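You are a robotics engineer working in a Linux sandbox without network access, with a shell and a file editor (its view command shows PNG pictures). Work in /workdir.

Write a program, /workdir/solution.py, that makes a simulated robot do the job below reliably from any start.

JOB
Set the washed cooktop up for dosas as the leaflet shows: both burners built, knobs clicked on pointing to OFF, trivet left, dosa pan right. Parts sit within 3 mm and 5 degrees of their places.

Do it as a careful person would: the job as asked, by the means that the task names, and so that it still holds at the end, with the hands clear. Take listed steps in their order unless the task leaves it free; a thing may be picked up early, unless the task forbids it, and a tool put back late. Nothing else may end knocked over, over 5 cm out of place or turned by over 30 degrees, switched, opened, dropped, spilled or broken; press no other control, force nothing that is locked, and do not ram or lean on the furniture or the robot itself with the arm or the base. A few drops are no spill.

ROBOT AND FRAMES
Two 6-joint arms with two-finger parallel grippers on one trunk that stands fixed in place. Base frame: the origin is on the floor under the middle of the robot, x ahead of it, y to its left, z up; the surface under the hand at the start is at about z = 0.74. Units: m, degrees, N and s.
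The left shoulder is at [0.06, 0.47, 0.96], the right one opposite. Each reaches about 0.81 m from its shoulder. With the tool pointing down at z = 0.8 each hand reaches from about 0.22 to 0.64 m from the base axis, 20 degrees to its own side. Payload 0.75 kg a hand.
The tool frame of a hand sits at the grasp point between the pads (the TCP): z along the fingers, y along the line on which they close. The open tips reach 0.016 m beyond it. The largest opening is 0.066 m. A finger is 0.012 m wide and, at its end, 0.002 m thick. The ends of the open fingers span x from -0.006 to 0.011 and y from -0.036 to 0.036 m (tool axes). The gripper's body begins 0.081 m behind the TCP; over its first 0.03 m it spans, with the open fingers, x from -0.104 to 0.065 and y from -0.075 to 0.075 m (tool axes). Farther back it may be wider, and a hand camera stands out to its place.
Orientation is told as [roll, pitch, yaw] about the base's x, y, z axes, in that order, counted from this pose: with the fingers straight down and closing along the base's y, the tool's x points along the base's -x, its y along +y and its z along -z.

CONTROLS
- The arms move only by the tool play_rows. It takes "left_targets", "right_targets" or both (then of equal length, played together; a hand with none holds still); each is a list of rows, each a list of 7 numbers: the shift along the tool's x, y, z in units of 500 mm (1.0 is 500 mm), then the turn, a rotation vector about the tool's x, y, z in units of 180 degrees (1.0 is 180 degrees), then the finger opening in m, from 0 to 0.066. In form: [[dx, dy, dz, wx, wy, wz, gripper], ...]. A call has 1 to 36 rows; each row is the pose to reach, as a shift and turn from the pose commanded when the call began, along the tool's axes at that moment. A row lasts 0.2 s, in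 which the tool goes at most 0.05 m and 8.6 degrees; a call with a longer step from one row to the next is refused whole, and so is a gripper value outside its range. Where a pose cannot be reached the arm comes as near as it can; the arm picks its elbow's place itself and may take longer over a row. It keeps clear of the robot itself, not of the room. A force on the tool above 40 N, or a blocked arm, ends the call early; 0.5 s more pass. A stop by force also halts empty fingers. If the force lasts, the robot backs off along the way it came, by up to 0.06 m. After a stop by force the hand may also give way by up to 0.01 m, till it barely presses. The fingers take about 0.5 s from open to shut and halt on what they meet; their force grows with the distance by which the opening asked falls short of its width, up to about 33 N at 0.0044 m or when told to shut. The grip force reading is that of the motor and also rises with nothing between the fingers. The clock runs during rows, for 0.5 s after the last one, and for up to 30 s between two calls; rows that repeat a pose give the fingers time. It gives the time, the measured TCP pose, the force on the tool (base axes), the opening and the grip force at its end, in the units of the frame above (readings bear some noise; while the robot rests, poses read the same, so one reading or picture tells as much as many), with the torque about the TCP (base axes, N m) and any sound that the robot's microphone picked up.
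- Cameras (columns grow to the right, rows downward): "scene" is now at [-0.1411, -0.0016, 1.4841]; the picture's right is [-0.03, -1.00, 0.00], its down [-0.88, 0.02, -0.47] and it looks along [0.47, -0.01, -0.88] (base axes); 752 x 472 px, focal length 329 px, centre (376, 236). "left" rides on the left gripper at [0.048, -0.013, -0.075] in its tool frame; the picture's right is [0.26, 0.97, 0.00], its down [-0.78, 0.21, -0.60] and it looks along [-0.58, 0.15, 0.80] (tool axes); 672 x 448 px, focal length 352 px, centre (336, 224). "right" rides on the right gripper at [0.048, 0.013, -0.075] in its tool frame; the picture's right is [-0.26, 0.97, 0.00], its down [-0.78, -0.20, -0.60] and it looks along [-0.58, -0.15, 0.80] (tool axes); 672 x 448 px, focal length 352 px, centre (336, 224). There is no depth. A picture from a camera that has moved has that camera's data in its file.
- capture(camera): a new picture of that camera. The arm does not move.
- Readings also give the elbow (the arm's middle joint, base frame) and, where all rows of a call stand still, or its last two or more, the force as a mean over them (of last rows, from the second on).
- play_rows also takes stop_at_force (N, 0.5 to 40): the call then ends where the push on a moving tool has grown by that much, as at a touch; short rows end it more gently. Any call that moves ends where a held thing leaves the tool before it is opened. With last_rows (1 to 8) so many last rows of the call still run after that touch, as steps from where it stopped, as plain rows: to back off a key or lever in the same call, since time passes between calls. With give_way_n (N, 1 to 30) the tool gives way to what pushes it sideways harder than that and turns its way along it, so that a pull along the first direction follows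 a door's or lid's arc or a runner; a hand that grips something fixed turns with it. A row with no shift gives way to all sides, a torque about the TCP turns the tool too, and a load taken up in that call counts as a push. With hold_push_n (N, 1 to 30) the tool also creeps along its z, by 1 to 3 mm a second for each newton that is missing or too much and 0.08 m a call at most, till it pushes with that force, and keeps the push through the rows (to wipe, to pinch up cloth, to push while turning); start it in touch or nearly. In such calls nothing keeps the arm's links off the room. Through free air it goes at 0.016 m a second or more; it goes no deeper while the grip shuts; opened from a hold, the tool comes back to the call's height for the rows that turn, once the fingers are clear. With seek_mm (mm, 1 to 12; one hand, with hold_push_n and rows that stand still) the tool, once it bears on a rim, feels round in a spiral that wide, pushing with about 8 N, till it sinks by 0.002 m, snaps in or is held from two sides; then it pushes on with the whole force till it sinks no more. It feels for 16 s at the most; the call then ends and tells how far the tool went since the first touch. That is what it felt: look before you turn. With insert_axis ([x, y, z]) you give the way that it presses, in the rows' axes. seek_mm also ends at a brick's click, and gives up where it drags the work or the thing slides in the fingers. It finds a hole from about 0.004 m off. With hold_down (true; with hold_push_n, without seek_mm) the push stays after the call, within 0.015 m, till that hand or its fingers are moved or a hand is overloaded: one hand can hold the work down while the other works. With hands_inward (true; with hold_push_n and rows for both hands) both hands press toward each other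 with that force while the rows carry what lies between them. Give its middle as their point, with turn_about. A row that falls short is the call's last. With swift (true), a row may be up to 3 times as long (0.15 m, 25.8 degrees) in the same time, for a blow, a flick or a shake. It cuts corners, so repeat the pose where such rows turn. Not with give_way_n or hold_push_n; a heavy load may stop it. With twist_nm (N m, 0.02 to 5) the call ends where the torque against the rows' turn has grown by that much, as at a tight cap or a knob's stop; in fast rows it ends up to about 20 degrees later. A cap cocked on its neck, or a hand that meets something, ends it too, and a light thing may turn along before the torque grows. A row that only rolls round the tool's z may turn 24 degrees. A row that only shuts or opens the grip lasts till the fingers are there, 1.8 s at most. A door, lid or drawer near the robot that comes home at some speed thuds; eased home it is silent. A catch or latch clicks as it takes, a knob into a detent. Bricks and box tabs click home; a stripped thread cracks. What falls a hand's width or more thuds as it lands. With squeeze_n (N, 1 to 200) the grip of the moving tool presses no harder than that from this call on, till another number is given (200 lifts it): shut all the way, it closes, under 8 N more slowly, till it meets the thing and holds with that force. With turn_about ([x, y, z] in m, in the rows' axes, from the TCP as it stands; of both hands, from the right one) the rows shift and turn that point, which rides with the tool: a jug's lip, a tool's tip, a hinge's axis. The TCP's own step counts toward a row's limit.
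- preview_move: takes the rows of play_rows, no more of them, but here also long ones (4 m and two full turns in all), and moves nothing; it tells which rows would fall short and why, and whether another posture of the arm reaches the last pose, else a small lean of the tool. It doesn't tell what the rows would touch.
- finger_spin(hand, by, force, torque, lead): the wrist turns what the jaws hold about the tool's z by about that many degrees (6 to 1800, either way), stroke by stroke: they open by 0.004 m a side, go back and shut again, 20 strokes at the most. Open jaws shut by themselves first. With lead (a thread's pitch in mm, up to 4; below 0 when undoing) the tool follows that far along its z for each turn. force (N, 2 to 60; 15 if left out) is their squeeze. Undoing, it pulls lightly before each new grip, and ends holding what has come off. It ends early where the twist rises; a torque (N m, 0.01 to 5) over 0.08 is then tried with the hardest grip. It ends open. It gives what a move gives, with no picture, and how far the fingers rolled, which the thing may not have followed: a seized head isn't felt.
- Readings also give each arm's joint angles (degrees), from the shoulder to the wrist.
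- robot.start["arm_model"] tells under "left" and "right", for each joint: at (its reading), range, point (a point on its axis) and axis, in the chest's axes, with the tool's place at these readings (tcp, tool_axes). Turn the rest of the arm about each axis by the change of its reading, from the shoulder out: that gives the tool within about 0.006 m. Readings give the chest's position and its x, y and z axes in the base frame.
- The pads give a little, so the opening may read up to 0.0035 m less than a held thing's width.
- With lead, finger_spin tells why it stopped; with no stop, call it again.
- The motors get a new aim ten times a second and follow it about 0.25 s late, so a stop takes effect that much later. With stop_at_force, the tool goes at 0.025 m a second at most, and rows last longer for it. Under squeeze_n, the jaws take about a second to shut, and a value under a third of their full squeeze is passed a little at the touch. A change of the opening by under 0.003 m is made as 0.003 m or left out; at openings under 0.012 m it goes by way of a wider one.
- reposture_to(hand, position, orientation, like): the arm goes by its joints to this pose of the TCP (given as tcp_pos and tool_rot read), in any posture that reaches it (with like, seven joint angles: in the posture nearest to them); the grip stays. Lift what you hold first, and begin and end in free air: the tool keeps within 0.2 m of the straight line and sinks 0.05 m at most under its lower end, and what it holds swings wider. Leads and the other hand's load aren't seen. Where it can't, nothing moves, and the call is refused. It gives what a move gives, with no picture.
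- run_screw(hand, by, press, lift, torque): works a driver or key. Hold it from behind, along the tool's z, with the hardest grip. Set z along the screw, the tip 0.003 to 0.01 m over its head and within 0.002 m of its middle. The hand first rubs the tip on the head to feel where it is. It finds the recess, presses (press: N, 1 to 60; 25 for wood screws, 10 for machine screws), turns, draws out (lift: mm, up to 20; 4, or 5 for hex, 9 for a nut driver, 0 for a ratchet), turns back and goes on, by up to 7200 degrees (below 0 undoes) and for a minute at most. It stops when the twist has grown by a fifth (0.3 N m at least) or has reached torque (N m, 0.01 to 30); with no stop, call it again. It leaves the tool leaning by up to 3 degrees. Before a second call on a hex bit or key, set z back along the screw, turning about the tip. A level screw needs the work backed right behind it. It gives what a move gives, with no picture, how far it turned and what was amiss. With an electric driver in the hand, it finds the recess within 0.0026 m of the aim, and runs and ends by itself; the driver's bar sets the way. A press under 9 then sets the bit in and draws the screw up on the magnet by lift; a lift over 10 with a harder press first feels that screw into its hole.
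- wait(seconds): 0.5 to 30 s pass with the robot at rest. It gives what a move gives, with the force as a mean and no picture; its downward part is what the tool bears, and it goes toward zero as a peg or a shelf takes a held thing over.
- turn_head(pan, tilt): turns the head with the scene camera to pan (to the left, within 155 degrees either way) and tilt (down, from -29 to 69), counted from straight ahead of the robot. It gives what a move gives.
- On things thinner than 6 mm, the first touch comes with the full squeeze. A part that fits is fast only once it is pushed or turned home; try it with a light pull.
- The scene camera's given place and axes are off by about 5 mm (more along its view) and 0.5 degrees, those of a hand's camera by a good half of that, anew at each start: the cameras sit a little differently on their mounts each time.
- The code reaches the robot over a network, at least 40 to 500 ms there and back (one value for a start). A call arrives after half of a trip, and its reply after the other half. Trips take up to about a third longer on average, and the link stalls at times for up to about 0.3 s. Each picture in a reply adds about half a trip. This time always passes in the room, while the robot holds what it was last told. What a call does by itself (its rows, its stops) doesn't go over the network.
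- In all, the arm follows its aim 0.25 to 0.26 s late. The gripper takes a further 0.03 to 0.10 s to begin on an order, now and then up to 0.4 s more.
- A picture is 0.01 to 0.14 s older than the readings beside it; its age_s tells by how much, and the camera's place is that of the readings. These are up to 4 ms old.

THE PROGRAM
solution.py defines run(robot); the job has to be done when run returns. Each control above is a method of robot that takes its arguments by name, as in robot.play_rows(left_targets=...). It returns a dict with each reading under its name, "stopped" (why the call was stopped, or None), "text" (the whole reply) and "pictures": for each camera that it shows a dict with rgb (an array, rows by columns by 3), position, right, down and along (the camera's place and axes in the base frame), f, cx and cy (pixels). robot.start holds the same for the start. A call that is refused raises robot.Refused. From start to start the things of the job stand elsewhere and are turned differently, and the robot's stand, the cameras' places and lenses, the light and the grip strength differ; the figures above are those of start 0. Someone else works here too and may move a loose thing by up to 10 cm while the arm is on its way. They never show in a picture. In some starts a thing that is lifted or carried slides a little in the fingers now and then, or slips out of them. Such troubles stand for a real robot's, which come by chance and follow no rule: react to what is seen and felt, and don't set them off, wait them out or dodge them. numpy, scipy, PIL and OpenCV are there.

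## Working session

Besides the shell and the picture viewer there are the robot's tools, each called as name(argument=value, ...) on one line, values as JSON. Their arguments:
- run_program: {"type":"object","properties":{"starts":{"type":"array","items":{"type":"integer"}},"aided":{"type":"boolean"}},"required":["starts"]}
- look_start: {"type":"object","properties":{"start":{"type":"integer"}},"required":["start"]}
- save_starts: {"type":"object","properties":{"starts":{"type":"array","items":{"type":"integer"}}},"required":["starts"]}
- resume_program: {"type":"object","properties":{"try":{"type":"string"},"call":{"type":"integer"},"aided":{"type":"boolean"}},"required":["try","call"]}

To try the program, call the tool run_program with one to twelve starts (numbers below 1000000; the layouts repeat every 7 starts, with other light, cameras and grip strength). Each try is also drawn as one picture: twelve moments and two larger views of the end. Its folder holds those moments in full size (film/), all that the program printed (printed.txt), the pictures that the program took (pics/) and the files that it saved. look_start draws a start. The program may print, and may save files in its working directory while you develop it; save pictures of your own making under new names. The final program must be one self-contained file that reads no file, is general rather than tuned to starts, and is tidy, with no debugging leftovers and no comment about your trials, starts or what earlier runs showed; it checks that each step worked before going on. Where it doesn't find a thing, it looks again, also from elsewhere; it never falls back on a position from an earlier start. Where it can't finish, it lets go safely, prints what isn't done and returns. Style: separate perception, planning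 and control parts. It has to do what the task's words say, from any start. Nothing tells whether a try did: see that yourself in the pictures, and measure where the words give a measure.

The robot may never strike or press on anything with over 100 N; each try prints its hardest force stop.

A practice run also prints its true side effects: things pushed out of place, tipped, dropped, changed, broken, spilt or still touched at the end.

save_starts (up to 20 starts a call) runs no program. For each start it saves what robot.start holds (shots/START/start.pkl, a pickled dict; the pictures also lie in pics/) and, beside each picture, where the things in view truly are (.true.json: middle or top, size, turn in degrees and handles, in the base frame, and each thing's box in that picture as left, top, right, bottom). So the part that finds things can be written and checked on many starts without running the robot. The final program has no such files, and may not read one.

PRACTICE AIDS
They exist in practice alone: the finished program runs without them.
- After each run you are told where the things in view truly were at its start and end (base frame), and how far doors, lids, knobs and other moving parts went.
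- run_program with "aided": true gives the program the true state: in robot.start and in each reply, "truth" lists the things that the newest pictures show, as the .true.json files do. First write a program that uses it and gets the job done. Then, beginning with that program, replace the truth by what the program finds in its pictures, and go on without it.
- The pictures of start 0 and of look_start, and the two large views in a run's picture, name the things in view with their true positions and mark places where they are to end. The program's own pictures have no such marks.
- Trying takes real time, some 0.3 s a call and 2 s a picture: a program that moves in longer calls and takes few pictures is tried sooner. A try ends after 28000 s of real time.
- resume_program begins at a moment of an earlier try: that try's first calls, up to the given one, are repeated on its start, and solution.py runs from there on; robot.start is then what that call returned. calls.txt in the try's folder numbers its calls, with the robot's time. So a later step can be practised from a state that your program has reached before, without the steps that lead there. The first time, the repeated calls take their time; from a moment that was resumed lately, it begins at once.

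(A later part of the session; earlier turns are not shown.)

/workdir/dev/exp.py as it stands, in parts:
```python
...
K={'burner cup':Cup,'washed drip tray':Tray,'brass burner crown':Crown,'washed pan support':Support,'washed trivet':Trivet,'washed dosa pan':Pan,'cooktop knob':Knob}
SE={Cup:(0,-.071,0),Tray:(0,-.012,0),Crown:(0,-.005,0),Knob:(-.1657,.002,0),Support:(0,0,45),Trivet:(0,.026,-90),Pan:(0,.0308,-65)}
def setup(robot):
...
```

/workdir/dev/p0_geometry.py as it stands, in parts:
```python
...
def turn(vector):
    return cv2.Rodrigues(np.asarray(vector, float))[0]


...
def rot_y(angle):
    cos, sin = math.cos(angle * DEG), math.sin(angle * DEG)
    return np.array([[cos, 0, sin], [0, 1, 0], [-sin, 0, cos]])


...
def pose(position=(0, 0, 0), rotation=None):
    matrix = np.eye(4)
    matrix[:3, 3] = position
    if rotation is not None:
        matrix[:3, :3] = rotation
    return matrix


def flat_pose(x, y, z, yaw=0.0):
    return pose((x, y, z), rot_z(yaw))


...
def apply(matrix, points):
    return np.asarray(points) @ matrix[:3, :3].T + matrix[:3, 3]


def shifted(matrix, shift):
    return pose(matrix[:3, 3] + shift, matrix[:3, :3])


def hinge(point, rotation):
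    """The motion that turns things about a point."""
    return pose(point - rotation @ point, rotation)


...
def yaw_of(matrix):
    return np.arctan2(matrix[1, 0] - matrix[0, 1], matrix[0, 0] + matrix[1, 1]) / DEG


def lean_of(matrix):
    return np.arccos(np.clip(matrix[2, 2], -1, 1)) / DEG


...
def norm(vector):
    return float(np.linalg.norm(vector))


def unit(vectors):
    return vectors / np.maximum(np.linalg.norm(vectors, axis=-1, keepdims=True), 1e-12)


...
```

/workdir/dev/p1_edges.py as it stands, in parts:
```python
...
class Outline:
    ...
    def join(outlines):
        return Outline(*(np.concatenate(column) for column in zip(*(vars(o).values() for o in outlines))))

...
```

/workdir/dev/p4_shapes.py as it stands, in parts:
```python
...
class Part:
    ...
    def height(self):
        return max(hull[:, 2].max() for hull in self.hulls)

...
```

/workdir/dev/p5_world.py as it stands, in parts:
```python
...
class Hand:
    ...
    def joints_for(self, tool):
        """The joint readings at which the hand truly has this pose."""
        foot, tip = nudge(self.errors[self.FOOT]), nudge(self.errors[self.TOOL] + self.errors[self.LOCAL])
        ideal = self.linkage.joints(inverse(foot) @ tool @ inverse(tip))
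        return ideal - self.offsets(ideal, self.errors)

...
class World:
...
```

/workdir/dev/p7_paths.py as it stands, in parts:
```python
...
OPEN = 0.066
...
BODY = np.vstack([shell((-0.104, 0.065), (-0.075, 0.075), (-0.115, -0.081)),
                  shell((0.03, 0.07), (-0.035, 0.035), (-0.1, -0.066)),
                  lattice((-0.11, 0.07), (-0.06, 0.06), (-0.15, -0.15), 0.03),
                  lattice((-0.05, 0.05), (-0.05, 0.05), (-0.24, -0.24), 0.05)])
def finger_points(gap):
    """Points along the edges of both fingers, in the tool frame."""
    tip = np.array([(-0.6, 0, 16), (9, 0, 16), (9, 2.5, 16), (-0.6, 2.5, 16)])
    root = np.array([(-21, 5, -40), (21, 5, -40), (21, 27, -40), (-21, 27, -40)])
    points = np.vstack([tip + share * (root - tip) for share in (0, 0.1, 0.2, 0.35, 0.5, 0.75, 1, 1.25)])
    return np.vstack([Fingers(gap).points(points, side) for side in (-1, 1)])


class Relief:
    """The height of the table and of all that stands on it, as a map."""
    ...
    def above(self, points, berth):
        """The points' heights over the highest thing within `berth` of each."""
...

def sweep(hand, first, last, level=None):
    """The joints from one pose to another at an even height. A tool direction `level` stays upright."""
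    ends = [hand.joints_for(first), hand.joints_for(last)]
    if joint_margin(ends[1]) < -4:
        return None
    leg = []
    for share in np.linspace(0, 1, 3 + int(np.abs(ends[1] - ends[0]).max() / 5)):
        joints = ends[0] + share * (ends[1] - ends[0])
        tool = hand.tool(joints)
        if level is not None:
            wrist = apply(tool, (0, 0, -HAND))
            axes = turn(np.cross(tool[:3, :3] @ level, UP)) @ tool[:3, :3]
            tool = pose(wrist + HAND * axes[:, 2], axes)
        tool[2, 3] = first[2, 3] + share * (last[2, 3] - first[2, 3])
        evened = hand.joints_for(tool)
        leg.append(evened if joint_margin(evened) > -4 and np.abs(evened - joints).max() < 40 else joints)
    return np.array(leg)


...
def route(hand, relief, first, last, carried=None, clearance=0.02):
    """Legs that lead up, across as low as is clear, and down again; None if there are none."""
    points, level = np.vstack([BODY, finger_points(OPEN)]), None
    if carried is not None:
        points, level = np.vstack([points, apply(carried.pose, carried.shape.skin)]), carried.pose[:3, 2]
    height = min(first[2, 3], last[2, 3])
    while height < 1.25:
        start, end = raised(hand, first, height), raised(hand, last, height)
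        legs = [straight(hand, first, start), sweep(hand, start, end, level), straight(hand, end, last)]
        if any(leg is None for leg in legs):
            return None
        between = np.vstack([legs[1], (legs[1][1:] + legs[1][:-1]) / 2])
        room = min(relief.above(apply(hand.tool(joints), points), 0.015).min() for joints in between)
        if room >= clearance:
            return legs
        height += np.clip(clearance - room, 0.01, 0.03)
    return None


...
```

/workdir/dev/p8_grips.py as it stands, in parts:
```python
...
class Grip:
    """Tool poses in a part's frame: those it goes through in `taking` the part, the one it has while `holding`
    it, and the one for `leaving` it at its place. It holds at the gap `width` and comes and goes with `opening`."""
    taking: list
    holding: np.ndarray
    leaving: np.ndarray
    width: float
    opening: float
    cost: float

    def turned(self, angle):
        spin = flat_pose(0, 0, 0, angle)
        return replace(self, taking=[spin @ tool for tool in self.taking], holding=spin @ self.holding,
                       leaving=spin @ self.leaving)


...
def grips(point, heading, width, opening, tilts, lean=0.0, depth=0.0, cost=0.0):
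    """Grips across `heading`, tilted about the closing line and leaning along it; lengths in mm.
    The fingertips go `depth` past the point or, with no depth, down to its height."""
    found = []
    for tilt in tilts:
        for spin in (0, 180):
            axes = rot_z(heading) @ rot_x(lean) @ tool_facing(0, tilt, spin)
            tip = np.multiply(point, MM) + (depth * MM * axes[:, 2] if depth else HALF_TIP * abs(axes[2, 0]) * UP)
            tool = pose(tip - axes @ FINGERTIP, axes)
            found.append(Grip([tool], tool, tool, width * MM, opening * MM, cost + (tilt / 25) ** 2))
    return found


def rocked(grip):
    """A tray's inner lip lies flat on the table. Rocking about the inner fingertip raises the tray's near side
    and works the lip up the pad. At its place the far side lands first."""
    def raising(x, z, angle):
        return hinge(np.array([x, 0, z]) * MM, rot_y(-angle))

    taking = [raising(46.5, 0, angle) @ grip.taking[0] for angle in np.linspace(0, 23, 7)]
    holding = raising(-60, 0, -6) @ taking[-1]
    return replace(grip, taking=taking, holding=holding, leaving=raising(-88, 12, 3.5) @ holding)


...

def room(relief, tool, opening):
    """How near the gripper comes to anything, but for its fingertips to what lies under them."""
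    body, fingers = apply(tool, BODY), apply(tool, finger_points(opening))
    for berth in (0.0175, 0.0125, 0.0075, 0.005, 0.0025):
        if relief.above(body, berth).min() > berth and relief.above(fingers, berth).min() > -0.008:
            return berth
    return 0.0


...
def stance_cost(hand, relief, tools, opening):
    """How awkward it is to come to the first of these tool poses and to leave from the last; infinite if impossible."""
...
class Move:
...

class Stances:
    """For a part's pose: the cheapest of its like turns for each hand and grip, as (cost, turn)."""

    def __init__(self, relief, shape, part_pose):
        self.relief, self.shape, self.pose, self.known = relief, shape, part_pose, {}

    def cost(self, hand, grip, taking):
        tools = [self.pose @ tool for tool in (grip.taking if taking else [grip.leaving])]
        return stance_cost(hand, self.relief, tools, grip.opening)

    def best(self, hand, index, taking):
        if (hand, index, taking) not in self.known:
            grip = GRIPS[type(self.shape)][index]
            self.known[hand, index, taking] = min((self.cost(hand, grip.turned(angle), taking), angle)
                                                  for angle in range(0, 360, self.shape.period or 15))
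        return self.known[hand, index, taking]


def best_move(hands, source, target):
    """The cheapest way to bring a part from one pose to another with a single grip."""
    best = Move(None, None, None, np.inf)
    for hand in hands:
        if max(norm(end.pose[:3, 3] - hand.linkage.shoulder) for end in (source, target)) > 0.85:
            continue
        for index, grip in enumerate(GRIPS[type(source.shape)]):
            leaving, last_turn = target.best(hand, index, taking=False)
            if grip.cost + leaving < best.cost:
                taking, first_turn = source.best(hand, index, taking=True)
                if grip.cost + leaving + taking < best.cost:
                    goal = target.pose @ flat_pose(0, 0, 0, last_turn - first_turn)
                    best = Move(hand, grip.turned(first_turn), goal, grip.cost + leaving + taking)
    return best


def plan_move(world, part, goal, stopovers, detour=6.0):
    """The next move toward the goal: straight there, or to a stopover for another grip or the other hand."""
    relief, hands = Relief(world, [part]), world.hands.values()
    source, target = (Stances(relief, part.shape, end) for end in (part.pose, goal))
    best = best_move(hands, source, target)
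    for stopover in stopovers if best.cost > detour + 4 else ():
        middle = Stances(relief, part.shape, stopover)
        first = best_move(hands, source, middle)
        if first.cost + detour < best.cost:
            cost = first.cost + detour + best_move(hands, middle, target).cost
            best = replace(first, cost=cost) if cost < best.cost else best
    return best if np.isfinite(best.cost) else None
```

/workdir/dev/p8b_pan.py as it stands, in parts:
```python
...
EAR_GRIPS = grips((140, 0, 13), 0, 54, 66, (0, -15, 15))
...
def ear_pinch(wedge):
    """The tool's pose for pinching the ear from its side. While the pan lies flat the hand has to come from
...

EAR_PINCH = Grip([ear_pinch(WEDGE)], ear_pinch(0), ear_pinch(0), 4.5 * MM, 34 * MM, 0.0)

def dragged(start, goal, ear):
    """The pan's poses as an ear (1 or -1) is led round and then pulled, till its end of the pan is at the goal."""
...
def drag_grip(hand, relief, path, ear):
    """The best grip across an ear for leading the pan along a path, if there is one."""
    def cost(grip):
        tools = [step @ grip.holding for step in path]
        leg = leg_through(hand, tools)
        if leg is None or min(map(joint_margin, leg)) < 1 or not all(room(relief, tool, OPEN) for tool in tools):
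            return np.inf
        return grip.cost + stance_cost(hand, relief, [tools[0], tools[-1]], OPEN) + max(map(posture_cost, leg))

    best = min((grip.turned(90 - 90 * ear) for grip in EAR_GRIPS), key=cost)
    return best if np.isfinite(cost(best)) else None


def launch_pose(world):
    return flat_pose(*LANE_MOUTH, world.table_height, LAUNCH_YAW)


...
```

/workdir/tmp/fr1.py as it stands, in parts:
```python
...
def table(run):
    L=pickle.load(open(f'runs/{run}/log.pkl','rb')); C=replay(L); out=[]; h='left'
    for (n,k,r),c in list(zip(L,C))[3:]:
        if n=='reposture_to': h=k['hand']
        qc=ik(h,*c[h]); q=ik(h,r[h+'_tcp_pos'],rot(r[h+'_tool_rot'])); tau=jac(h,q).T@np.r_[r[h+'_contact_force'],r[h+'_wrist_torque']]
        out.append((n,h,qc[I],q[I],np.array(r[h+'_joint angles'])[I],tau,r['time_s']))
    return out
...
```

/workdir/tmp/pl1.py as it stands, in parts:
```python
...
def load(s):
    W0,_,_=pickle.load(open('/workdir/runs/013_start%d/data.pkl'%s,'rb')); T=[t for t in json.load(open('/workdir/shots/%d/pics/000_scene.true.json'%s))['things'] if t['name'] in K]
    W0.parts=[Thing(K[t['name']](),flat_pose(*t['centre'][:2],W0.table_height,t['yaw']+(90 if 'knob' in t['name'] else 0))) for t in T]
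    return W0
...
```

```bash
cd /workdir && cat > tmp/w5.py <<'EOF'
import sys,pickle,json,time; sys.path.insert(0,'/workdir/dev')
from p8b_pan import *
st=pickle.load(open('/workdir/shots/1/start.pkl','rb'))
W=World(st,[Pan()]); W.cooktop.pose=flat_pose(.635,0,.835); pan=W.parts[0]; h=W.hands['right']
for P in ((.62,-.46,177),(.65,-.52,203)):
  pan.pose=flat_pose(*P[:2],W.table_height,P[2]); rel=Relief(W,[pan])
  path=dragged(pan.pose,launch_pose(W),1)
  print([round(1000*rel.above(apply(step, pan.shape.skin), 0.005).min()) for step in path]); print(path[-1][:3,3],yaw_of(path[-1]))
  for g in EAR_GRIPS:
    print(round(180-lean_of(g.holding)),[room(rel,s@g.holding,OPEN)*1000 for s in path[::3]+path[-1:]],h.joints_for(path[0]@g.holding).round(),h.joints_for(path[-1]@g.holding).round())
EOF
python3 tmp/w5.py
```

```text
[0, 0, 0, 0, 0, 0, 0, 0, 0, 0, 0, 0, 0, 0, 0, 0]
[ 0.43 -0.56  0.74] -159.38651337774547
0 [17.5, 17.5, 17.5, 17.5, 17.5, 12.5, 12.5] [   2.   31.  104.    0.   44. -175.] [-32.  15. 138.   0.  28. 128.]
0 [17.5, 17.5, 17.5, 17.5, 17.5, 17.5, 17.5] [  2.  33. 102.   0.  45.   5.] [-30.  15. 137.   0.  28. -51.]
15 [17.5, 17.5, 17.5, 17.5, 7.5, 0.0, 0.0] [   3.   26.  118.   -4.   21. -170.] [-42.  13. 144.  41.  21.  79.]
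15 [17.5, 17.5, 17.5, 17.5, 17.5, 5.0, 5.0] [  3.  26. 116.  -4.  23.  10.] [-40.  13. 143.  40.  21. -98.]
15 [17.5, 17.5, 17.5, 17.5, 17.5, 17.5, 17.5] [   2.   40.   89.    1.   66. -176.] [-24.  20. 130. -15.  43. 148.]
15 [17.5, 17.5, 17.5, 17.5, 17.5, 17.5, 17.5] [ 2. 41. 86.  1. 67.  4.] [-22.  21. 128. -15.  43. -31.]
[0, 0, 0, 0, 0, 0, 0, 0, 0, 0, 0, 0, 0, 0, 0]
[ 0.43 -0.57  0.74] -164.90575184168878
0 [17.5, 17.5, 17.5, 17.5, 17.5, 12.5] [-13.  39.  90.   0.  51. 144.] [-31.  14. 139.   0.  27. 134.]
0 [17.5, 17.5, 17.5, 17.5, 17.5, 17.5] [-12.  40.  88.   0.  52. -35.] [-29.  15. 138.   0.  28. -45.]
15 [17.5, 17.5, 17.5, 17.5, 0.0, 0.0] [-17.  34. 102.  17.  34. 126.] [-41.  12. 146.  44.  18.  82.]
15 [17.5, 17.5, 17.5, 17.5, 17.5, 5.0] [-17.  34. 100.  17.  35. -53.] [-39.  12. 145.  42.  18. -94.]
15 [17.5, 17.5, 17.5, 17.5, 17.5, 17.5] [ -9.  47.  75.  -8.  71. 151.] [-23.  20. 130. -14.  43. 153.]
15 [17.5, 17.5, 17.5, 17.5, 17.5, 17.5] [ -9.  48.  72.  -8.  72. -29.] [-22.  21. 129. -13.  44. -27.]
```

```bash
cd /workdir && sed -i 's/  path=dragged(pan.pose,launch_pose(W),1)/  path=dragged(dragged(pan.pose,launch_pose(W),1)[-1],launch_pose(W),-1)/; s/for g in EAR_GRIPS:/for g in [g.turned(180) for g in EAR_GRIPS]:/' tmp/w5.py && python3 tmp/w5.py
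```

```text
[0, 0, 0, 0, 0, 0, 0, 0, 0, 0, 0, 0, 0, 0, 0, 0, 0]
[ 0.34 -0.52  0.74] -73.0
0 [17.5, 17.5, 12.5, 12.5, 12.5, 12.5, 12.5] [ -5.  44.  79.   0.  57. -25.] [ 20.  13. 142.   0.  26. -87.]
0 [17.5, 17.5, 17.5, 17.5, 17.5, 17.5, 17.5] [ -5.  43.  81.   0.  56. 154.] [ 18.  13. 142.   0.  25.  91.]
15 [17.5, 17.5, 0.0, 0.0, 0.0, 0.0, 0.0] [ -2.  55.  59.  -6.  80. -21.] [ 33.  15. 140. -28.  32. -50.]
15 [17.5, 17.5, 17.5, 17.5, 17.5, 12.5, 12.5] [ -3.  53.  62.  -6.  79. 159.] [ 31.  15. 140. -28.  32. 129.]
15 [17.5, 17.5, 17.5, 17.5, 17.5, 17.5, 17.5] [ -8.  37.  94.  12.  36. -37.] [   8.   14.  141.   30.   31. -126.]
15 [17.5, 17.5, 17.5, 17.5, 17.5, 17.5, 17.5] [ -8.  37.  96.  13.  35. 141.] [  6.  15. 141.  30.  31.  52.]
[0, 0, 0, 0, 0, 0, 0, 0, 0, 0, 0, 0, 0, 0, 0, 0, 0, 0]
[ 0.34 -0.52  0.74] -72.99999999999999
0 [17.5, 17.5, 17.5, 12.5, 12.5, 17.5, 12.5] [ -7.  46.  76.   0.  58. -22.] [ 20.  13. 142.   0.  26. -87.]
0 [17.5, 17.5, 17.5, 17.5, 17.5, 17.5, 17.5] [ -7.  44.  79.   0.  57. 158.] [ 18.  13. 142.   0.  25.  91.]
15 [17.5, 17.5, 5.0, 0.0, 0.0, 17.5, 0.0] [ -5.  57.  54.  -5.  83. -19.] [ 33.  15. 140. -28.  32. -50.]
15 [17.5, 17.5, 17.5, 17.5, 12.5, 17.5, 12.5] [ -5.  55.  58.  -5.  81. 161.] [ 31.  15. 140. -28.  32. 129.]
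15 [17.5, 17.5, 17.5, 17.5, 17.5, 17.5, 17.5] [-10.  38.  92.  11.  36. -32.] [   8.   14.  141.   30.   31. -126.]
15 [17.5, 17.5, 17.5, 17.5, 17.5, 17.5, 17.5] [-10.  37.  94.  11.  35. 147.] [  6.  15. 141.  30.  31.  52.]
```

```bash
cd /workdir && python3 - <<'EOF'
s=open('dev/p8b_pan.py').read()
a=s.index("        tools = [step @ grip.holding for step in path]"); b=s.index("    best = min((grip.turned(90")
s=s[:a]+"        return grip.cost + stance_cost(hand, relief, [step @ grip.holding for step in path], OPEN)\n\n"+s[b:]
open('dev/p8b_pan.py','w').write(s)
EOF
python3 tmp/w4.py | sed 's/array//g'
```

```text
1.6653345369377348e-16
0 (([ 0.67, -0.51]), -178) (([ 0.43, -0.57]), -169, 0) (([ 0.34, -0.52]), -73, 0) 0.1
0 (([ 0.77, -0.5 ]), -178) (([ 0.43, -0.57]), -169, 0) (([ 0.34, -0.52]), -73, 0) 0.1
0 (([ 0.59, -0.46]), -178) (([ 0.43, -0.56]), -156, 0) (([ 0.34, -0.52]), -73, 0) 0.1
0 (([ 0.75, -0.45]), -178) (([ 0.43, -0.57]), -164, 0) (([ 0.34, -0.52]), -73, 0) 0.1
1 (([ 0.62, -0.46]), 177) (([ 0.43, -0.56]), -159, 0) (([ 0.34, -0.52]), -73, 0) 0.1
1 (([ 0.52, -0.45]), 177) (([ 0.42, -0.55]), -150, 0) (([ 0.34, -0.52]), -73, 0) 0.1
1 (([ 0.52, -0.47]), 177) (([ 0.42, -0.56]), -153, 0) (([ 0.34, -0.52]), -73, 0) 0.1
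1 (([ 0.53, -0.51]), 177) (([ 0.43, -0.57]), -163, 0) (([ 0.34, -0.52]), -73, 0) 0.1
2 (([ 0.64, -0.43]), 168) (([ 0.43, -0.56]), -158, 0) (([ 0.34, -0.52]), -73, 0) 0.1
3 (([ 0.62, -0.48]), 163) (([ 0.43, -0.57]), -166, 0) (([ 0.34, -0.52]), -73, 0) 0.1
3 (([ 0.55, -0.56]), 163) (([ 0.43, -0.59]), -179, 0) (([ 0.34, -0.52]), -73, 0) 0.1
3 (([ 0.52, -0.44]), 163) (([ 0.42, -0.55]), -151, 0) (([ 0.34, -0.52]), -73, 0) 0.1
3 (([ 0.52, -0.5 ]), 163) (([ 0.43, -0.57]), -164, 0) (([ 0.34, -0.52]), -73, 0) 0.1
4 (([ 0.65, -0.46]), -173) (([ 0.43, -0.56]), -160, 0) (([ 0.34, -0.52]), -73, 0) 0.1
4 (([ 0.55, -0.48]), -173) (([ 0.43, -0.56]), -156, 0) (([ 0.34, -0.52]), -73, 0) 0.1
5 (([ 0.62, -0.47]), 174) (([ 0.43, -0.57]), -162, 0) (([ 0.34, -0.52]), -73, 0) 0.1
5 (([ 0.71, -0.42]), 174) (([ 0.43, -0.56]), -159, 0) (([ 0.34, -0.52]), -73, 0) 0.1
5 (([ 0.69, -0.55]), 174) (([ 0.43, -0.58]), -175, 0) (([ 0.34, -0.52]), -73, 0) 0.1
6 (([ 0.65, -0.52]), -157) (([ 0.43, -0.57]), -164, 0) (([ 0.34, -0.52]), -73, 0) 0.1
6 (([ 0.68, -0.61]), -157) (([ 0.43, -0.59]), -179, 0) (([ 0.34, -0.52]), -73, 0) 0.1
6 (([ 0.65, -0.42]), -157) (([ 0.42, -0.55]), -151, 0) (([ 0.34, -0.52]), -73, 0) 0.1
6 (([ 0.56, -0.49]), -157) (([ 0.42, -0.56]), -154, 0) (([ 0.34, -0.52]), -73, 0) 0.1
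```

```bash
cd /workdir && ls runs/032*/ && cat runs/032*/calls.txt | head -5 && python3 - <<'EOF'
import json,glob
for s in range(7):
    seen={}
    for f in glob.glob('/workdir/shots/%d/pics/*.true.json'%s):
        T=json.load(open(f)); T=T if isinstance(T,list) else T['things']
        for t in T:
            if 'centre' in t and any(k in t['name'] for k in ('cup','tray','crown','support','trivet','knob')): seen[(t['name'].split()[-1][:3],round(t['centre'][0],2),round(t['centre'][1],2))]=round(t.get('yaw',0))
    print(s,' '.join('%s(%.2f,%.2f,%d)'%(*k,v) for k,v in sorted(seen.items())))
EOF
cat tmp/pl1.py
```

```text
calls.txt
film
film.png
fits
log.pkl
log.txt
pics
printed.txt
solution.py
start.pkl
1 2.1 s reposture_to
2 4.6 s reposture_to
3 5.9 s turn_head
4 6.2 s capture
5 12.6 s play_rows
0 cro(0.26,-0.07,-92) cro(0.35,-0.12,-120) cup(0.34,-0.02,-108) cup(0.35,0.06,-77) kno(0.23,-0.16,-165) kno(0.25,0.06,-30) sup(0.41,0.47,-39) sup(0.59,0.34,-59) tra(0.29,0.22,-92) tra(0.32,-0.55,-99) tri(0.29,-0.30,-61)
1 cro(0.24,-0.07,-107) cro(0.35,-0.10,-107) cup(0.34,0.09,-83) cup(0.35,-0.00,-85) kno(0.23,0.08,-50) kno(0.35,-0.19,-138) sup(0.33,0.47,-42) sup(0.61,0.33,-50) tra(0.29,0.22,-90) tra(0.31,-0.49,-98) tri(0.34,-0.31,-91)
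2 cro(0.26,-0.02,-84) cro(0.38,-0.09,-91) cup(0.39,0.03,-87) cup(0.39,0.12,-100) kno(0.29,-0.12,-160) kno(0.30,0.11,-21) sup(0.40,0.51,-36) sup(0.65,0.38,-80) tra(0.33,-0.43,-85) tra(0.33,0.26,-88) tri(0.31,-0.24,-110)
3 cro(0.23,-0.07,-80) cro(0.35,-0.12,-124) cup(0.32,0.06,-89) cup(0.35,-0.02,-91) kno(0.23,-0.18,-172) kno(0.24,0.04,-27) sup(0.37,0.47,-35) sup(0.70,0.39,-58) tra(0.28,0.22,-91) tra(0.29,-0.53,-97) tri(0.28,-0.29,-90)
4 cro(0.29,-0.02,-95) cro(0.38,-0.07,-125) cup(0.37,0.13,-101) cup(0.38,0.03,-85) kno(0.27,-0.11,-175) kno(0.29,0.06,-36) sup(0.40,0.53,-42) sup(0.70,0.40,-62) tra(0.32,0.27,-90) tra(0.34,-0.46,-90) tri(0.29,-0.25,-95)
5 cro(0.23,-0.07,-88) cro(0.34,-0.13,-126) cup(0.33,-0.00,-108) cup(0.35,0.09,-108) kno(0.22,0.05,-21) kno(0.25,-0.14,176) sup(0.34,0.46,-40) sup(0.61,0.32,-93) tra(0.29,0.23,-90) tra(0.30,-0.51,-105) tri(0.28,-0.29,-87)
6 cro(0.25,-0.07,-85) cro(0.34,-0.15,-97) cup(0.32,0.07,-100) cup(0.34,-0.02,-91) kno(0.23,0.06,-71) kno(0.24,-0.17,-179) sup(0.38,0.46,-51) sup(0.67,0.35,-76) tra(0.28,0.22,-89) tra(0.31,-0.47,-91) tri(0.24,-0.29,-89)
import sys,time,pickle,json; sys.path.insert(0,'/workdir/dev')
from p8_grips import *
from multiprocessing import Pool
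K={'burner cup':Cup,'washed drip tray':Tray,'brass burner crown':Crown,'washed pan support':Support,'washed trivet':Trivet,'washed dosa pan':Pan,'cooktop knob':Knob}
SE={Cup:(0,-.071,0),Tray:(0,-.011,0),Crown:(0,-.0063,0),Knob:(-.1657,.002,0),Support:(0,0,45),Trivet:(0,.0308,-90),Pan:(0,.0308,-65)}
def load(s):
    W0,_,_=pickle.load(open('/workdir/runs/013_start%d/data.pkl'%s,'rb')); T=[t for t in json.load(open('/workdir/shots/%d/pics/000_scene.true.json'%s))['things'] if t['name'] in K]
    W0.parts=[Thing(K[t['name']](),flat_pose(*t['centre'][:2],W0.table_height,t['yaw']+(90 if 'knob' in t['name'] else 0))) for t in T]
    return W0
def desc(m,part,W):
    a=part.pose@m.grip.taking[0]; b=m.goal@m.grip.leaving; R=Relief(W,[part])
    return '%s c%.1f tilt%.0f %s rm%.0f | %s rm%.0f'%(m.hand.name[0],m.cost,180-lean_of(a),m.hand.joints_for(a)[2:].round().astype(int),room(R,a,m.grip.opening)*1000,m.hand.joints_for(b)[2:].round().astype(int),room(R,b,m.grip.opening)*1000)
def one(s):
    W=load(s); out=[]; done=set()
    for kind,side in [(Cup,1),(Cup,-1),(Tray,1),(Tray,-1),(Crown,1),(Crown,-1),(Knob,1),(Knob,-1),(Support,-1),(Support,1),(Trivet,1),(Pan,-1)]:
        part=max((p for p in W.parts if type(p.shape) is kind and p not in done),key=lambda p:p.pose[1,3]*side); done.add(part)
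        x,z,yaw=SE[kind]; goal=W.cooktop.pose@flat_pose(x,.135*side,z,yaw)
        for k in range(3):
            t=time.time(); st=[W.cooktop.pose@flat_pose(-.148,0,0,y) for y in range(0,part.shape.period or 1,max(15,part.shape.period//12))]
            m=plan_move(W,part,goal,st)
            out.append('%d %-7s %2d '%(s,kind.__name__,side)+(desc(m,part,W) if m else 'NONE')+' %.1fs'%(time.time()-t))
            if m is None: break
            part.pose=m.goal
            if norm(m.goal[:3,3]-goal[:3,3])<.001: break
        part.pose=goal
    return out
if __name__=='__main__':
    R=Pool(2).map(one,[int(a) for a in sys.argv[1:]])
    print('\n'.join(l for r in R for l in r))
```

```bash
cd /workdir/dev && python3 - <<'EOF'
s=open('p8_grips.py').read()
s=s.replace('''    """Tool poses in a part's frame: those it goes through in `taking` the part, the one it has while `holding`
    it, and the one for `leaving` it at its place. It holds at the gap `width` and comes and goes with `opening`."""
    taking: list
    holding: np.ndarray
    leaving: np.ndarray''','''    """Tool poses in a part's frame: those it goes through in `taking` the part, the one it has while `holding` it,
    and those for `leaving` it, from the first touch on. It holds at the gap `width`; it comes and goes with `opening`."""
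    taking: list
    holding: np.ndarray
    leaving: list''')
s=s.replace("leaving=spin @ self.leaving)","leaving=[spin @ tool for tool in self.leaving])")
s=s.replace("Grip([tool], tool, tool, width","Grip([tool], tool, [tool], width")
a=s.index("def rocked("); b=s.index("def room(")
s=s[:a]+'''def rocked(grip, tilt):
    """A tray's inner lip lies flat on the table. Rocking about the inner fingertip raises that side of the tray and
    works the lip up the pad. A tray hangs square to the fingers, so a hand that has to tilt to reach its place
    lands it on one edge and lets it swing flat between the fingers."""
    def raising(x, z, angle):
        return hinge(np.array([x, 0, z]) * MM, rot_y(-angle))

    taking = [raising(46.5, 0, angle) @ grip.taking[0] for angle in np.linspace(0, 23, 7)]
    holding, landed = raising(-60, 0, -6) @ taking[-1], raising(-88, 12, 3.5)
    lip, rim, edge = apply(landed, np.array([(46.5, 0, 2), (89.5, 0, 10.5), (0, -87 * np.sign(tilt), 9)]) * MM)
    swings = [hinge(lip, turn(unit(rim - lip) * angle * DEG)) for angle in np.linspace(tilt, 0, 5 if tilt else 1)]
    leaving = [shifted(swings[0] @ landed @ holding, edge - apply(swing, edge)) for swing in swings]
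    return replace(grip, taking=taking, holding=holding, leaving=leaving, cost=(tilt / 20) ** 2)


GRIPS = {
    Cup: grips((0, 0, 55), 0, 57.4, 66, range(0, 41, 5), depth=10),
    Crown: grips((0, 0, 0.5), 0, 56.8, 66, range(0, 36, 5)),
    Knob: grips((0, 0, 20.5), 0, 12, 24, range(-24, 25, 8)) + [
        grip for heading in range(0, 180, 15) for grip in grips((0, 0, 2), heading, 42, 54, (-20, 0, 20), cost=6)],
    Tray: [rocked(grip, tilt) for grip in grips((68, 0, 0), 90, 43, 52, (0,)) for tilt in range(-30, 31, 5)],
    Support: grips((71, 0, 10.5), 90, 53.5, 66, range(-30, 31, 6)),
    Trivet: [grip for point, heading in (((48.2, -7, 0.5), 90), ((-48.4, -6, 0.5), 90), ((0, 42.7, 0.5), 0),
                                         ((0, -42.8, 0.5), 0))
             for grip in grips(point, heading, 17, 29, range(-24, 25, 8))],
}


'''+s[b:]
s=s.replace("(grip.taking if taking else [grip.leaving])","(grip.taking if taking else grip.leaving[::-1])")
open('p8_grips.py','w').write(s)
s=open('p8b_pan.py').read()
s=s.replace("ear_pinch(0), ear_pinch(0), 4.5","ear_pinch(0), [ear_pinch(0)], 4.5")
open('p8b_pan.py','w').write(s)
s=open('p7_paths.py').read()
s=s.replace('''def sweep(hand, first, last, level=None):
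    """The joints from one pose to another at an even height. A tool direction `level` stays upright."""''','''def sweep(hand, first, last, steady=False):
    """The joints from one pose to another at an even height; if `steady`, with no more tilting than is needed."""''')
s=s.replace('''        if level is not None:
            wrist = apply(tool, (0, 0, -HAND))
''','''        if steady:
            wrist, level = apply(tool, (0, 0, -HAND)), unit(first[2, :3] + share * (last[2, :3] - first[2, :3]))
''')
s=s.replace('''    points, level = np.vstack([BODY, finger_points(OPEN)]), None
    if carried is not None:
        points, level = np.vstack([points, apply(carried.pose, carried.shape.skin)]), carried.pose[:3, 2]''','''    points = np.vstack([BODY, finger_points(OPEN)])
    if carried is not None:
        points = np.vstack([points, apply(carried.pose, carried.shape.skin)])''')
s=s.replace("sweep(hand, start, end, level)","sweep(hand, start, end, carried is not None)")
open('p7_paths.py','w').write(s)
s=open('../tmp/pl1.py').read()
s=s.replace("m.grip.leaving;","m.grip.leaving[-1];").replace(",(Pan,-1)]","]").replace("Trivet:(0,.0308","Trivet:(0,.026").replace("tilt%.0f %s","tilt%.0f/%.0f w%.0f %s").replace("180-lean_of(a),","180-lean_of(a),180-lean_of(b),m.grip.width*1000,")
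open('../tmp/pl1.py','w').write(s)
EOF
cd .. && python3 tmp/pl1.py 0 1 2 3 4 5 6 | grep -v "Cup\|Crown"
```

```text
0 Tray     1 NONE 0.9s
0 Tray    -1 r c2.6 tilt0/29 w43 [134   0  29 -19] rm18 | [ 55  29  81 124] rm12 0.4s
0 Knob     1 l c1.0 tilt0/0 w12 [ 95  -1  53 -56] rm12 | [  64   -1   78 -135] rm18 0.1s
0 Knob    -1 r c4.4 tilt8/8 w12 [125  12  32 124] rm5 | [79  5 77 35] rm18 0.1s
0 Support -1 l c7.9 tilt18/18 w54 [61  9 83 30] rm18 | [ 58  15  69 120] rm18 0.3s
0 Support -1 r c0.7 tilt0/0 w54 [  75    0   71 -120] rm18 | [  64    0   76 -107] rm18 0.1s
0 Support  1 l c2.4 tilt24/24 w54 [116 -44  37 101] rm18 | [49  1 59 -6] rm18 0.0s
0 Trivet   1 r c9.7 tilt8/8 w17 [142   1  16  -1] rm12 | [72 -8 70 84] rm18 0.4s
0 Trivet   1 l c1.8 tilt24/24 w17 [  63  -12   53 -153] rm18 | [  55  -17   62 -138] rm18 0.0s
1 Tray     1 NONE 1.0s
1 Tray    -1 r c2.5 tilt0/23 w43 [134  -1  25 -35] rm18 | [  57   15   55 -152] rm8 0.5s
1 Knob     1 l c2.1 tilt0/0 w12 [101   2  48 105] rm8 | [64  2 76 46] rm18 0.1s
1 Knob    -1 r c7.6 tilt20/20 w42 [119 -39  26  93] rm12 | [110   4  31  -6] rm18 0.1s
1 Support -1 l c7.9 tilt12/12 w54 [63 11 73 43] rm18 | [ 54  11  72 127] rm18 0.3s
1 Support -1 r c0.7 tilt0/0 w54 [  78    0   67 -116] rm18 | [  68    0   71 -104] rm18 0.1s
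1 Support  1 l c2.0 tilt24/24 w54 [134 -52  29 119] rm18 | [52  3 55 -4] rm18 0.1s
1 Trivet   1 r c10.6 tilt24/24 w17 [ 143   67   24 -131] rm8 | [87  5 36 -8] rm18 0.4s
1 Trivet   1 l c1.6 tilt24/24 w17 [  66  -11   49 -151] rm18 | [  60  -15   58 -136] rm18 0.0s
2 Tray     1 l c5.2 tilt0/36 w43 [ 132   -2   29 -151] rm18 | [ 50  24  47 -13] rm8 0.2s
2 Tray    -1 r c4.6 tilt0/36 w43 [129  -5  27  46] rm18 | [ 55  22  41 -10] rm8 0.2s
2 Knob     1 l c0.7 tilt0/0 w12 [ 98  -2  49 -56] rm18 | [  64   -2   76 -143] rm18 0.1s
2 Knob    -1 r c0.7 tilt0/0 w12 [104  -4  43 128] rm18 | [65 -4 72 41] rm18 0.1s
2 Support -1 l c9.1 tilt12/12 w54 [76 12 56 96] rm18 | [ 56   9  72 117] rm18 0.2s
2 Support -1 r c2.1 tilt24/24 w54 [ 69   8  46 -29] rm18 | [ 51   0  52 -10] rm18 0.0s
2 Support  1 l c2.5 tilt30/30 w54 [122 -61  34 117] rm18 | [ 58   5  46 -16] rm12 0.1s
2 Trivet   1 r c10.9 tilt16/16 w17 [ 126   15   39 -143] rm18 | [ 47  12  74 -77] rm18 0.3s
2 Trivet   1 l c2.7 tilt24/24 w17 [ 55   8  54 154] rm12 | [  51  -16   61 -146] rm18 0.0s
3 Tray     1 NONE 1.0s
3 Tray    -1 r c2.6 tilt0/23 w43 [138  -1  25 -34] rm18 | [  54   14   57 -155] rm8 0.4s
3 Knob     1 l c2.1 tilt0/0 w12 [ 91  -2  52 126] rm8 | [64 -2 75 42] rm18 0.1s
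3 Knob    -1 r c4.4 tilt8/8 w12 [128  11  28 129] rm5 | [80  4 75 35] rm18 0.1s
3 Support -1 l c7.8 tilt18/18 w54 [  61  -16   51 -139] rm18 | [  61  -15   61 -142] rm18 0.3s
3 Support -1 r c0.7 tilt0/0 w54 [  77   -1   69 -119] rm18 | [  66   -1   73 -108] rm18 0.1s
3 Support  1 l c2.0 tilt24/24 w54 [123 -48  33 108] rm18 | [52 -1 54 -8] rm18 0.0s
3 Trivet   1 r c8.7 tilt8/8 w17 [ 138    7   32 -158] rm12 | [  69    7   73 -107] rm18 0.5s
3 Trivet   1 l c1.6 tilt24/24 w17 [  66  -15   49 -154] rm18 | [  60  -20   58 -139] rm18 0.0s
4 Tray     1 l c4.7 tilt0/36 w43 [ 135    1   26 -154] rm18 | [ 54  27  44 -13] rm8 0.2s
4 Tray    -1 r c4.9 tilt0/36 w43 [128   1  30  45] rm18 | [52 27 46 -8] rm8 0.2s
4 Knob     1 l c0.7 tilt0/0 w12 [ 92   1  51 113] rm18 | [65  1 74 38] rm18 0.1s
4 Knob    -1 r c0.7 tilt0/0 w12 [103   1  46 -32] rm18 | [  66    1   74 -138] rm18 0.1s
4 Support -1 l c9.4 tilt12/12 w54 [ 57  13  60 118] rm18 | [ 58  12  69 118] rm18 0.2s
4 Support -1 r c2.4 tilt30/30 w54 [ 75  20  40 -34] rm18 | [ 59   8  44 -11] rm12 0.0s
4 Support  1 l c2.2 tilt24/24 w54 [124 -48  25  99] rm18 | [ 50   6  54 -13] rm18 0.1s
4 Trivet   1 r c9.9 tilt24/24 w17 [133  62  23  67] rm18 | [  65   -8   48 -157] rm18 0.3s
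4 Trivet   1 l c2.3 tilt24/24 w17 [ 57  11  51 155] rm12 | [  54  -13   57 -145] rm18 0.0s
5 Tray     1 NONE 1.0s
5 Tray    -1 r c2.0 tilt0/29 w43 [139   1  24 -26] rm18 | [ 65  32  67 131] rm12 0.4s
5 Knob     1 l c13.1 tilt20/20 w42 [  82   17   69 -146] rm5 | [ 42 -10  99 140] rm18 0.8s
5 Knob    -1 r c0.7 tilt0/0 w12 [115   1  40 151] rm18 | [88  1 65 36] rm18 0.1s
5 Support -1 l c7.8 tilt12/12 w54 [83 17 54 88] rm18 | [ 55  12  71 125] rm18 0.3s
5 Support -1 r c0.7 tilt0/0 w54 [75  1 69 57] rm18 | [65  1 74 68] rm18 0.1s
5 Support  1 l c1.9 tilt24/24 w54 [130 -47  31 116] rm18 | [53  4 54 -5] rm18 0.1s
5 Trivet   1 r c9.7 tilt8/8 w17 [ 137    7   33 -163] rm12 | [  70    9   73 -110] rm18 0.4s
5 Trivet   1 l c1.6 tilt24/24 w17 [  67  -10   48 -152] rm18 | [  61  -15   57 -137] rm18 0.0s
6 Tray     1 NONE 1.0s
6 Tray    -1 r c2.6 tilt0/23 w43 [136   1  26 -27] rm18 | [  55   17   56 -154] rm8 0.5s
6 Knob     1 l c1.2 tilt8/8 w12 [  96   11   50 -104] rm12 | [  59    6   83 -137] rm18 0.1s
6 Knob    -1 r c1.0 tilt0/0 w12 [121   2  37 148] rm12 | [88  1 65 40] rm18 0.1s
6 Support -1 l c7.8 tilt12/12 w54 [ 67  13  57 106] rm18 | [ 55  10  70 127] rm18 0.3s
6 Support -1 r c0.7 tilt0/0 w54 [  77    1   68 -119] rm18 | [  67    1   73 -107] rm18 0.1s
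6 Support  1 l c1.9 tilt24/24 w54 [129 -51  26 106] rm18 | [54  1 52 -4] rm18 0.1s
6 Trivet   1 r c8.8 tilt8/8 w17 [137  20  21 -72] rm12 | [ 59   4  68 -16] rm18 0.4s
6 Trivet   1 l c1.6 tilt24/24 w17 [  66  -12   48 -151] rm18 | [  60  -17   57 -136] rm18 0.0s
```

```bash
cd /workdir && cat > tmp/pl2.py <<'EOF'
import sys; sys.path.insert(0,'/workdir/tmp')
from pl1 import *
W=load(1); W.parts=[p for p in W.parts if type(p.shape) is not Cup]
part=max((p for p in W.parts if type(p.shape) is Tray),key=lambda p:p.pose[1,3]); h=W.hands['left']; rel=Relief(W,[part]); print(part.pose[:3,3],W.table_height)
g=GRIPS[Tray][6]
for a in range(0,360,30):
    T=[part.pose@t for t in g.turned(a).taking]
    print(a,stance_cost(h,rel,T,g.opening),h.joints_for(T[0]).round(),h.joints_for(T[-1]).round(),[room(rel,t,g.opening) for t in (T[0],T[-1])])
goal=W.cooktop.pose@flat_pose(0,.135,-.012); S=Stances(rel,part.shape,goal)
print([S.best(h,i,False) for i in range(len(GRIPS[Tray]))])
EOF
python3 tmp/pl2.py
```

```text
[0.29 0.22 0.74] 0.7407030620827203
0 inf [ 52.  30. 111.   1.  40.  53.] [ 43.  24. 126.  53.  21.  -3.] [0.0, 0.0]
30 inf [ 48.  32. 108.   2.  41.  78.] [ 45.  24. 127.  41.   9.  37.] [0.0, 0.0075]
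60 inf [ 43.  31. 108.   2.  41. 103.] [ 46.  23. 128. -43.  10. 149.] [0.0, 0.0]
90 inf [ 38.  29. 113.   2.  39. 129.] [  48.   24.  127.  -51.   22. -173.] [0.0, 0.0]
120 inf [ 35.  26. 120.   2.  35. 155.] [  49.   24.  126.  -42.   34. -153.] [0.0, 0.0025]
150 inf [  34.   22.  128.    2.   31. -175.] [  49.   25.  124.  -30.   44. -135.] [0.005, 0.0]
180 inf [  37.   19.  135.    2.   27. -142.] [  49.   26.  122.  -17.   52. -117.] [0.0025, 0.0]
210 inf [  44.   17.  139.    2.   25. -106.] [ 47.  27. 120.  -4.  56. -98.] [0.0025, 0.0]
240 inf [ 51.  17. 138.   2.  25. -68.] [ 46.  27. 120.  10.  56. -79.] [0.0, 0.0075]
270 inf [ 56.  20. 133.   2.  28. -33.] [ 45.  27. 121.  23.  52. -61.] [0.0, 0.0075]
300 inf [ 58.  23. 125.   1.  32.  -1.] [ 44.  26. 122.  35.  44. -42.] [0.0, 0.0]
330 inf [ 56.  27. 117.   1.  36.  27.] [ 43.  25. 124.  46.  33. -24.] [0.0, 0.0]
[(inf, 0), (np.float64(4.619388583973506), 30), (np.float64(3.2972202317832116), 30), (inf, 0), (inf, 0), (inf, 0), (inf, 0), (inf, 0), (inf, 0), (inf, 0), (np.float64(6.092126974275299), 240), (np.float64(1.1975098354029483), 240), (np.float64(0.7149361467080431), 240), (np.float64(0.7095454778646966), 45), (np.float64(1.168884719338274), 45), (np.float64(5.584019414046888), 45), (inf, 0), (inf, 0), (inf, 0), (inf, 0), (inf, 0), (inf, 0), (inf, 0), (np.float64(3.1332715323307596), 255), (np.float64(4.773100353168593), 255), (inf, 0)]
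```

```bash
cd /workdir && sed -i 's/g=GRIPS\[Tray\]\[6\]/g=GRIPS[Tray][13]/; s/range(0,360,30)/range(0,360,45)/' tmp/pl2.py && cat >> tmp/pl2.py <<'EOF'
t=part.pose@g.turned(90).taking[0]
for P in (BODY,finger_points(.052)):
    Q=apply(t,P); a=rel.above(Q,.0025); i=a.argmin(); print(P[i],Q[i],a[i])
print([(p.shape.name,p.pose[:2,3].round(2)) for p in W.parts])
EOF
python3 tmp/pl2.py
```

```text
[0.29 0.22 0.74] 0.7407030620827203
0 inf [  53.   29.  113.    2.   39. -126.] [ 44.  24. 128.  56.  20. 174.] [0.0025, 0.0]
45 inf [ 46.  31. 108.   2.  41. -88.] [ 47.  23. 128.  -9.   6. -77.] [0.0, 0.0]
90 inf [ 39.  30. 112.   2.  39. -50.] [ 49.  24. 126. -50.  23.   7.] [0.0, 0.0]
135 inf [ 35.  25. 122.   1.  34.  -9.] [ 49.  26. 123. -36.  40.  36.] [0.0, 0.0025]
180 inf [ 37.  19. 133.   1.  28.  37.] [ 48.  27. 120. -18.  53.  63.] [0.0, 0.0]
225 inf [ 46.  17. 139.   2.  25.  91.] [ 45.  27. 120.   2.  57.  90.] [0.0, 0.0075]
270 inf [ 55.  19. 134.   2.  28. 146.] [ 43.  26. 122.  22.  51. 118.] [0.0, 0.0075]
315 inf [  57.   24.  123.    2.   33. -167.] [ 43.  25. 125.  41.  38. 145.] [0.0, 0.005]
[(inf, 0), (np.float64(4.619388583973506), 30), (np.float64(3.2972202317832116), 30), (inf, 0), (inf, 0), (inf, 0), (inf, 0), (inf, 0), (inf, 0), (inf, 0), (np.float64(6.092126974275299), 240), (np.float64(1.1975098354029483), 240), (np.float64(0.7149361467080431), 240), (np.float64(0.7095454778646966), 45), (np.float64(1.168884719338274), 45), (np.float64(5.584019414046888), 45), (inf, 0), (inf, 0), (inf, 0), (inf, 0), (inf, 0), (inf, 0), (inf, 0), (np.float64(3.1332715323307596), 255), (np.float64(4.773100353168593), 255), (inf, 0)]
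[-0.1   0.03 -0.08] [0.39 0.11 0.84] 0.0020175109161858495
[-0.    0.03  0.02] [0.38 0.22 0.74] -0.09498248908381413
[('drip tray', array([0.29, 0.22])), ('burner crown', array([ 0.35, -0.1 ])), ('pan support', array([0.61, 0.32])), ('drip tray', array([ 0.31, -0.5 ])), ('burner crown', array([ 0.24, -0.07])), ('pan support', array([0.33, 0.47])), ('trivet', array([ 0.34, -0.31])), ('dosa pan', array([ 0.62, -0.46])), ('knob', array([0.24, 0.08])), ('knob', array([ 0.35, -0.19]))]
```

```bash
cd /workdir && cat > tmp/pl2.py <<'EOF'
import sys; sys.path.insert(0,'/workdir/tmp')
from pl1 import *
for s in range(7):
    W=load(s); W.parts=[p for p in W.parts if type(p.shape) is not Cup]
    part=max((p for p in W.parts if type(p.shape) is Tray),key=lambda p:p.pose[1,3]); h=W.hands['left']; rel=Relief(W,[part]); print(s,W.cooktop.pose[:3,3]*1000,round(yaw_of(W.cooktop.pose),1),part.pose[:2,3]*1000)
    if s in (2,4): continue
    for t in (-10,0,10):
      for k,g in enumerate(grips((68, 0, 0), 90, 43, 52, (t,))):
        g=rocked(g,0); C=[(round(float(stance_cost(h,rel,[part.pose@x for x in g.turned(a).taking],g.opening)),1),a) for a in range(0,360,5)]
        print('  ',t,k,sorted(c for c in C if c[0]<99)[:5])
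EOF
python3 tmp/pl2.py; ls runs/032*/film | head -20
```

```text
0 [593.12 -51.88 836.09] -0.1 [290. 222.]
   -10 0 []
   -10 1 [(0.6, 120), (0.6, 125), (0.6, 130), (1.8, 110), (1.8, 115)]
   0 0 [(16.0, 215)]
   0 1 []
   10 0 [(0.6, 185), (1.8, 180), (1.8, 190), (1.8, 215), (1.8, 220)]
   10 1 [(4.0, 215)]
1 [583.15 -52.63 835.5 ] -0.3 [289. 223.]
   -10 0 []
   -10 1 [(0.7, 120), (0.7, 125), (1.8, 105), (1.8, 110), (1.8, 115)]
   0 0 []
   0 1 []
   10 0 [(4.0, 175), (4.0, 215), (4.0, 220), (16.0, 180), (16.0, 185)]
   10 1 []
2 [634.3   -3.76 834.94] -0.4 [328. 260.]
3 [583.86 -48.58 835.4 ] 0.2 [280. 222.]
   -10 0 []
   -10 1 [(1.8, 110), (1.8, 115), (1.9, 105), (1.9, 120), (4.2, 125)]
   0 0 []
   0 1 []
   10 0 [(4.0, 185), (4.0, 190), (4.0, 215), (16.0, 195), (16.1, 180)]
   10 1 []
4 [635.39   0.21 835.93] 0.1 [322. 268.]
5 [584.26 -50.9  835.36] -0.2 [288. 230.]
   -10 0 []
   -10 1 [(0.7, 115), (0.7, 120), (0.8, 125), (1.8, 110), (2.1, 130)]
   0 0 []
   0 1 []
   10 0 [(1.8, 180), (1.8, 215), (4.0, 210), (4.0, 220), (4.2, 175)]
   10 1 [(16.0, 210)]
6 [584.46 -51.93 836.63] -0.2 [285. 223.]
   -10 0 []
   -10 1 [(0.8, 120), (1.8, 110), (1.9, 105), (1.9, 115), (2.1, 125)]
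   0 0 []
   0 1 []
   10 0 [(1.8, 180), (1.8, 215), (4.0, 175), (4.0, 185), (16.0, 190)]
   10 1 []
00_0s.png
01_13s.png
02_27s.png
03_53s.png
04_72s.png
05_86s.png
06_129s.png
07_146s.png
08_166s.png
09_181s.png
10_191s.png
11_204s.png
```

```bash
cd /workdir/dev && python3 - <<'EOF'
s=open('p8_grips.py').read()
a=s.index("def rocked("); b=s.index("GRIPS = {")
s=s[:a]+'''def tray_grips(spin):
    """A tray's inner lip lies flat on the table. Rocking about the inner fingertip raises that side of the tray and
    works the lip up the pad. A tray hangs square to the fingers, so a hand that has to tilt to reach its place
    lands it on one edge and lets it swing flat between the fingers."""
    def raising(x, z, angle):
        return hinge(np.array([x, 0, z]) * MM, rot_y(-angle))

    def taking(tilt):
        tool = grips((68, 0, 0), 90, 43, 52, (tilt,))[spin].holding
        return [raising(46.5, 0, angle) @ tool for angle in np.linspace(0, 23, 7)]

    def leaving(tilt):
        lip, rim, edge = apply(landed, np.array([(46.5, 0, 2), (89.5, 0, 10.5), (0, -87 * np.sign(tilt), 9)]) * MM)
        swings = [hinge(lip, turn(unit(rim - lip) * angle * DEG)) for angle in np.linspace(tilt, 0, 5 if tilt else 1)]
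        return [shifted(swings[0] @ landed @ holding, edge - apply(swing, edge)) for swing in swings]

    holding, landed = raising(-60, 0, -6) @ taking(0)[-1], raising(-88, 12, 3.5)
    takings = [(taking(tilt), (tilt / 7) ** 2) for tilt in (0, -5, 5, -10, 10)]
    leavings = [(leaving(tilt), (tilt / 20) ** 2) for tilt in range(-30, 31, 5)]
    return [Grip(take, holding, leave, 43 * MM, 52 * MM, first + last)
            for take, first in takings for leave, last in leavings]


'''+s[b:]
s=s.replace("Tray: [rocked(grip, tilt) for grip in grips((68, 0, 0), 90, 43, 52, (0,)) for tilt in range(-30, 31, 5)],","Tray: tray_grips(0) + tray_grips(1),")
a=s.index("class Stances:"); b=s.index("def plan_move(")
s=s[:a]+'''class Stances:
    """For a part's pose: the cheapest of its like turns for each hand and grip, as (cost, turn)."""

    def __init__(self, relief, shape, part_pose):
        self.relief, self.shape, self.pose, self.known = relief, shape, part_pose, {}

    def best(self, hand, grip, taking):
        tools = grip.taking if taking else grip.leaving[::-1]
        key = (hand, np.array(tools).tobytes())
        if key not in self.known:
            self.known[key] = min(
                (stance_cost(hand, self.relief, self.pose @ flat_pose(0, 0, 0, angle) @ tools, grip.opening), angle)
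                for angle in range(0, 360, self.shape.period or 10))
        return self.known[key]


def best_move(hands, source, target):
    """The cheapest way to bring a part from one pose to another with a single grip."""
    best = Move(None, None, None, np.inf)
    for hand in hands:
        if max(norm(end.pose[:3, 3] - hand.linkage.shoulder) for end in (source, target)) > 0.85:
            continue
        for grip in GRIPS[type(source.shape)]:
            leaving, last_turn = target.best(hand, grip, taking=False)
            if grip.cost + leaving < best.cost:
                taking, first_turn = source.best(hand, grip, taking=True)
                if grip.cost + leaving + taking < best.cost:
                    goal = target.pose @ flat_pose(0, 0, 0, last_turn - first_turn)
                    best = Move(hand, grip.turned(first_turn), goal, grip.cost + leaving + taking)
    return best


'''+s[b:]
open('p8_grips.py','w').write(s)
EOF
cd .. && python3 tmp/pl1.py 0 1 2 3 4 5 6 | grep  "Tray\|NONE"
```

```text
0 Tray     1 l c6.5 tilt5/36 w43 [ 137    9   30 -123] rm8 | [55 22 44 -6] rm8 0.5s
0 Tray    -1 r c2.7 tilt0/25 w43 [134   0  29 -19] rm18 | [  59   13   52 -153] rm8 0.4s
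1 Tray     1 l c6.4 tilt5/36 w43 [122   6  29 -28] rm8 | [ 58 -23  42   8] rm8 0.5s
1 Tray    -1 r c2.5 tilt0/23 w43 [136  -1  24 -26] rm18 | [  57   15   55 -152] rm8 0.5s
2 Tray     1 l c5.1 tilt0/36 w43 [ 132   -2   29 -151] rm18 | [49 16 44  2] rm8 0.2s
2 Tray    -1 r c4.6 tilt0/36 w43 [134  -5  24 -26] rm18 | [ 54 -24  38  -1] rm8 0.2s
3 Tray     1 l c6.3 tilt5/32 w43 [125   0  26 -22] rm8 | [ 42  -2  47 -44] rm12 0.5s
3 Tray    -1 r c2.1 tilt0/29 w43 [139  -1  24 -30] rm18 | [ 60  29  75 126] rm12 0.4s
4 Tray     1 l c4.7 tilt0/36 w43 [ 135    1   26 -154] rm18 | [53 19 40  3] rm8 0.2s
4 Tray    -1 r c4.9 tilt0/36 w43 [136   0  26  -8] rm18 | [ 51 -18  42  -1] rm8 0.2s
5 Tray     1 l c5.2 tilt5/32 w43 [124   7  28 -31] rm8 | [ 50 -14  47 -11] rm12 0.5s
5 Tray    -1 r c2.0 tilt0/29 w43 [138   1  25 -31] rm18 | [ 65  32  67 131] rm12 0.4s
6 Tray     1 l c6.2 tilt5/32 w43 [124   4  27 -27] rm8 | [ 52 -23  49   4] rm8 0.5s
6 Tray    -1 r c2.1 tilt0/29 w43 [137   1  25 -22] rm18 | [ 60  31  74 127] rm12 0.4s
```

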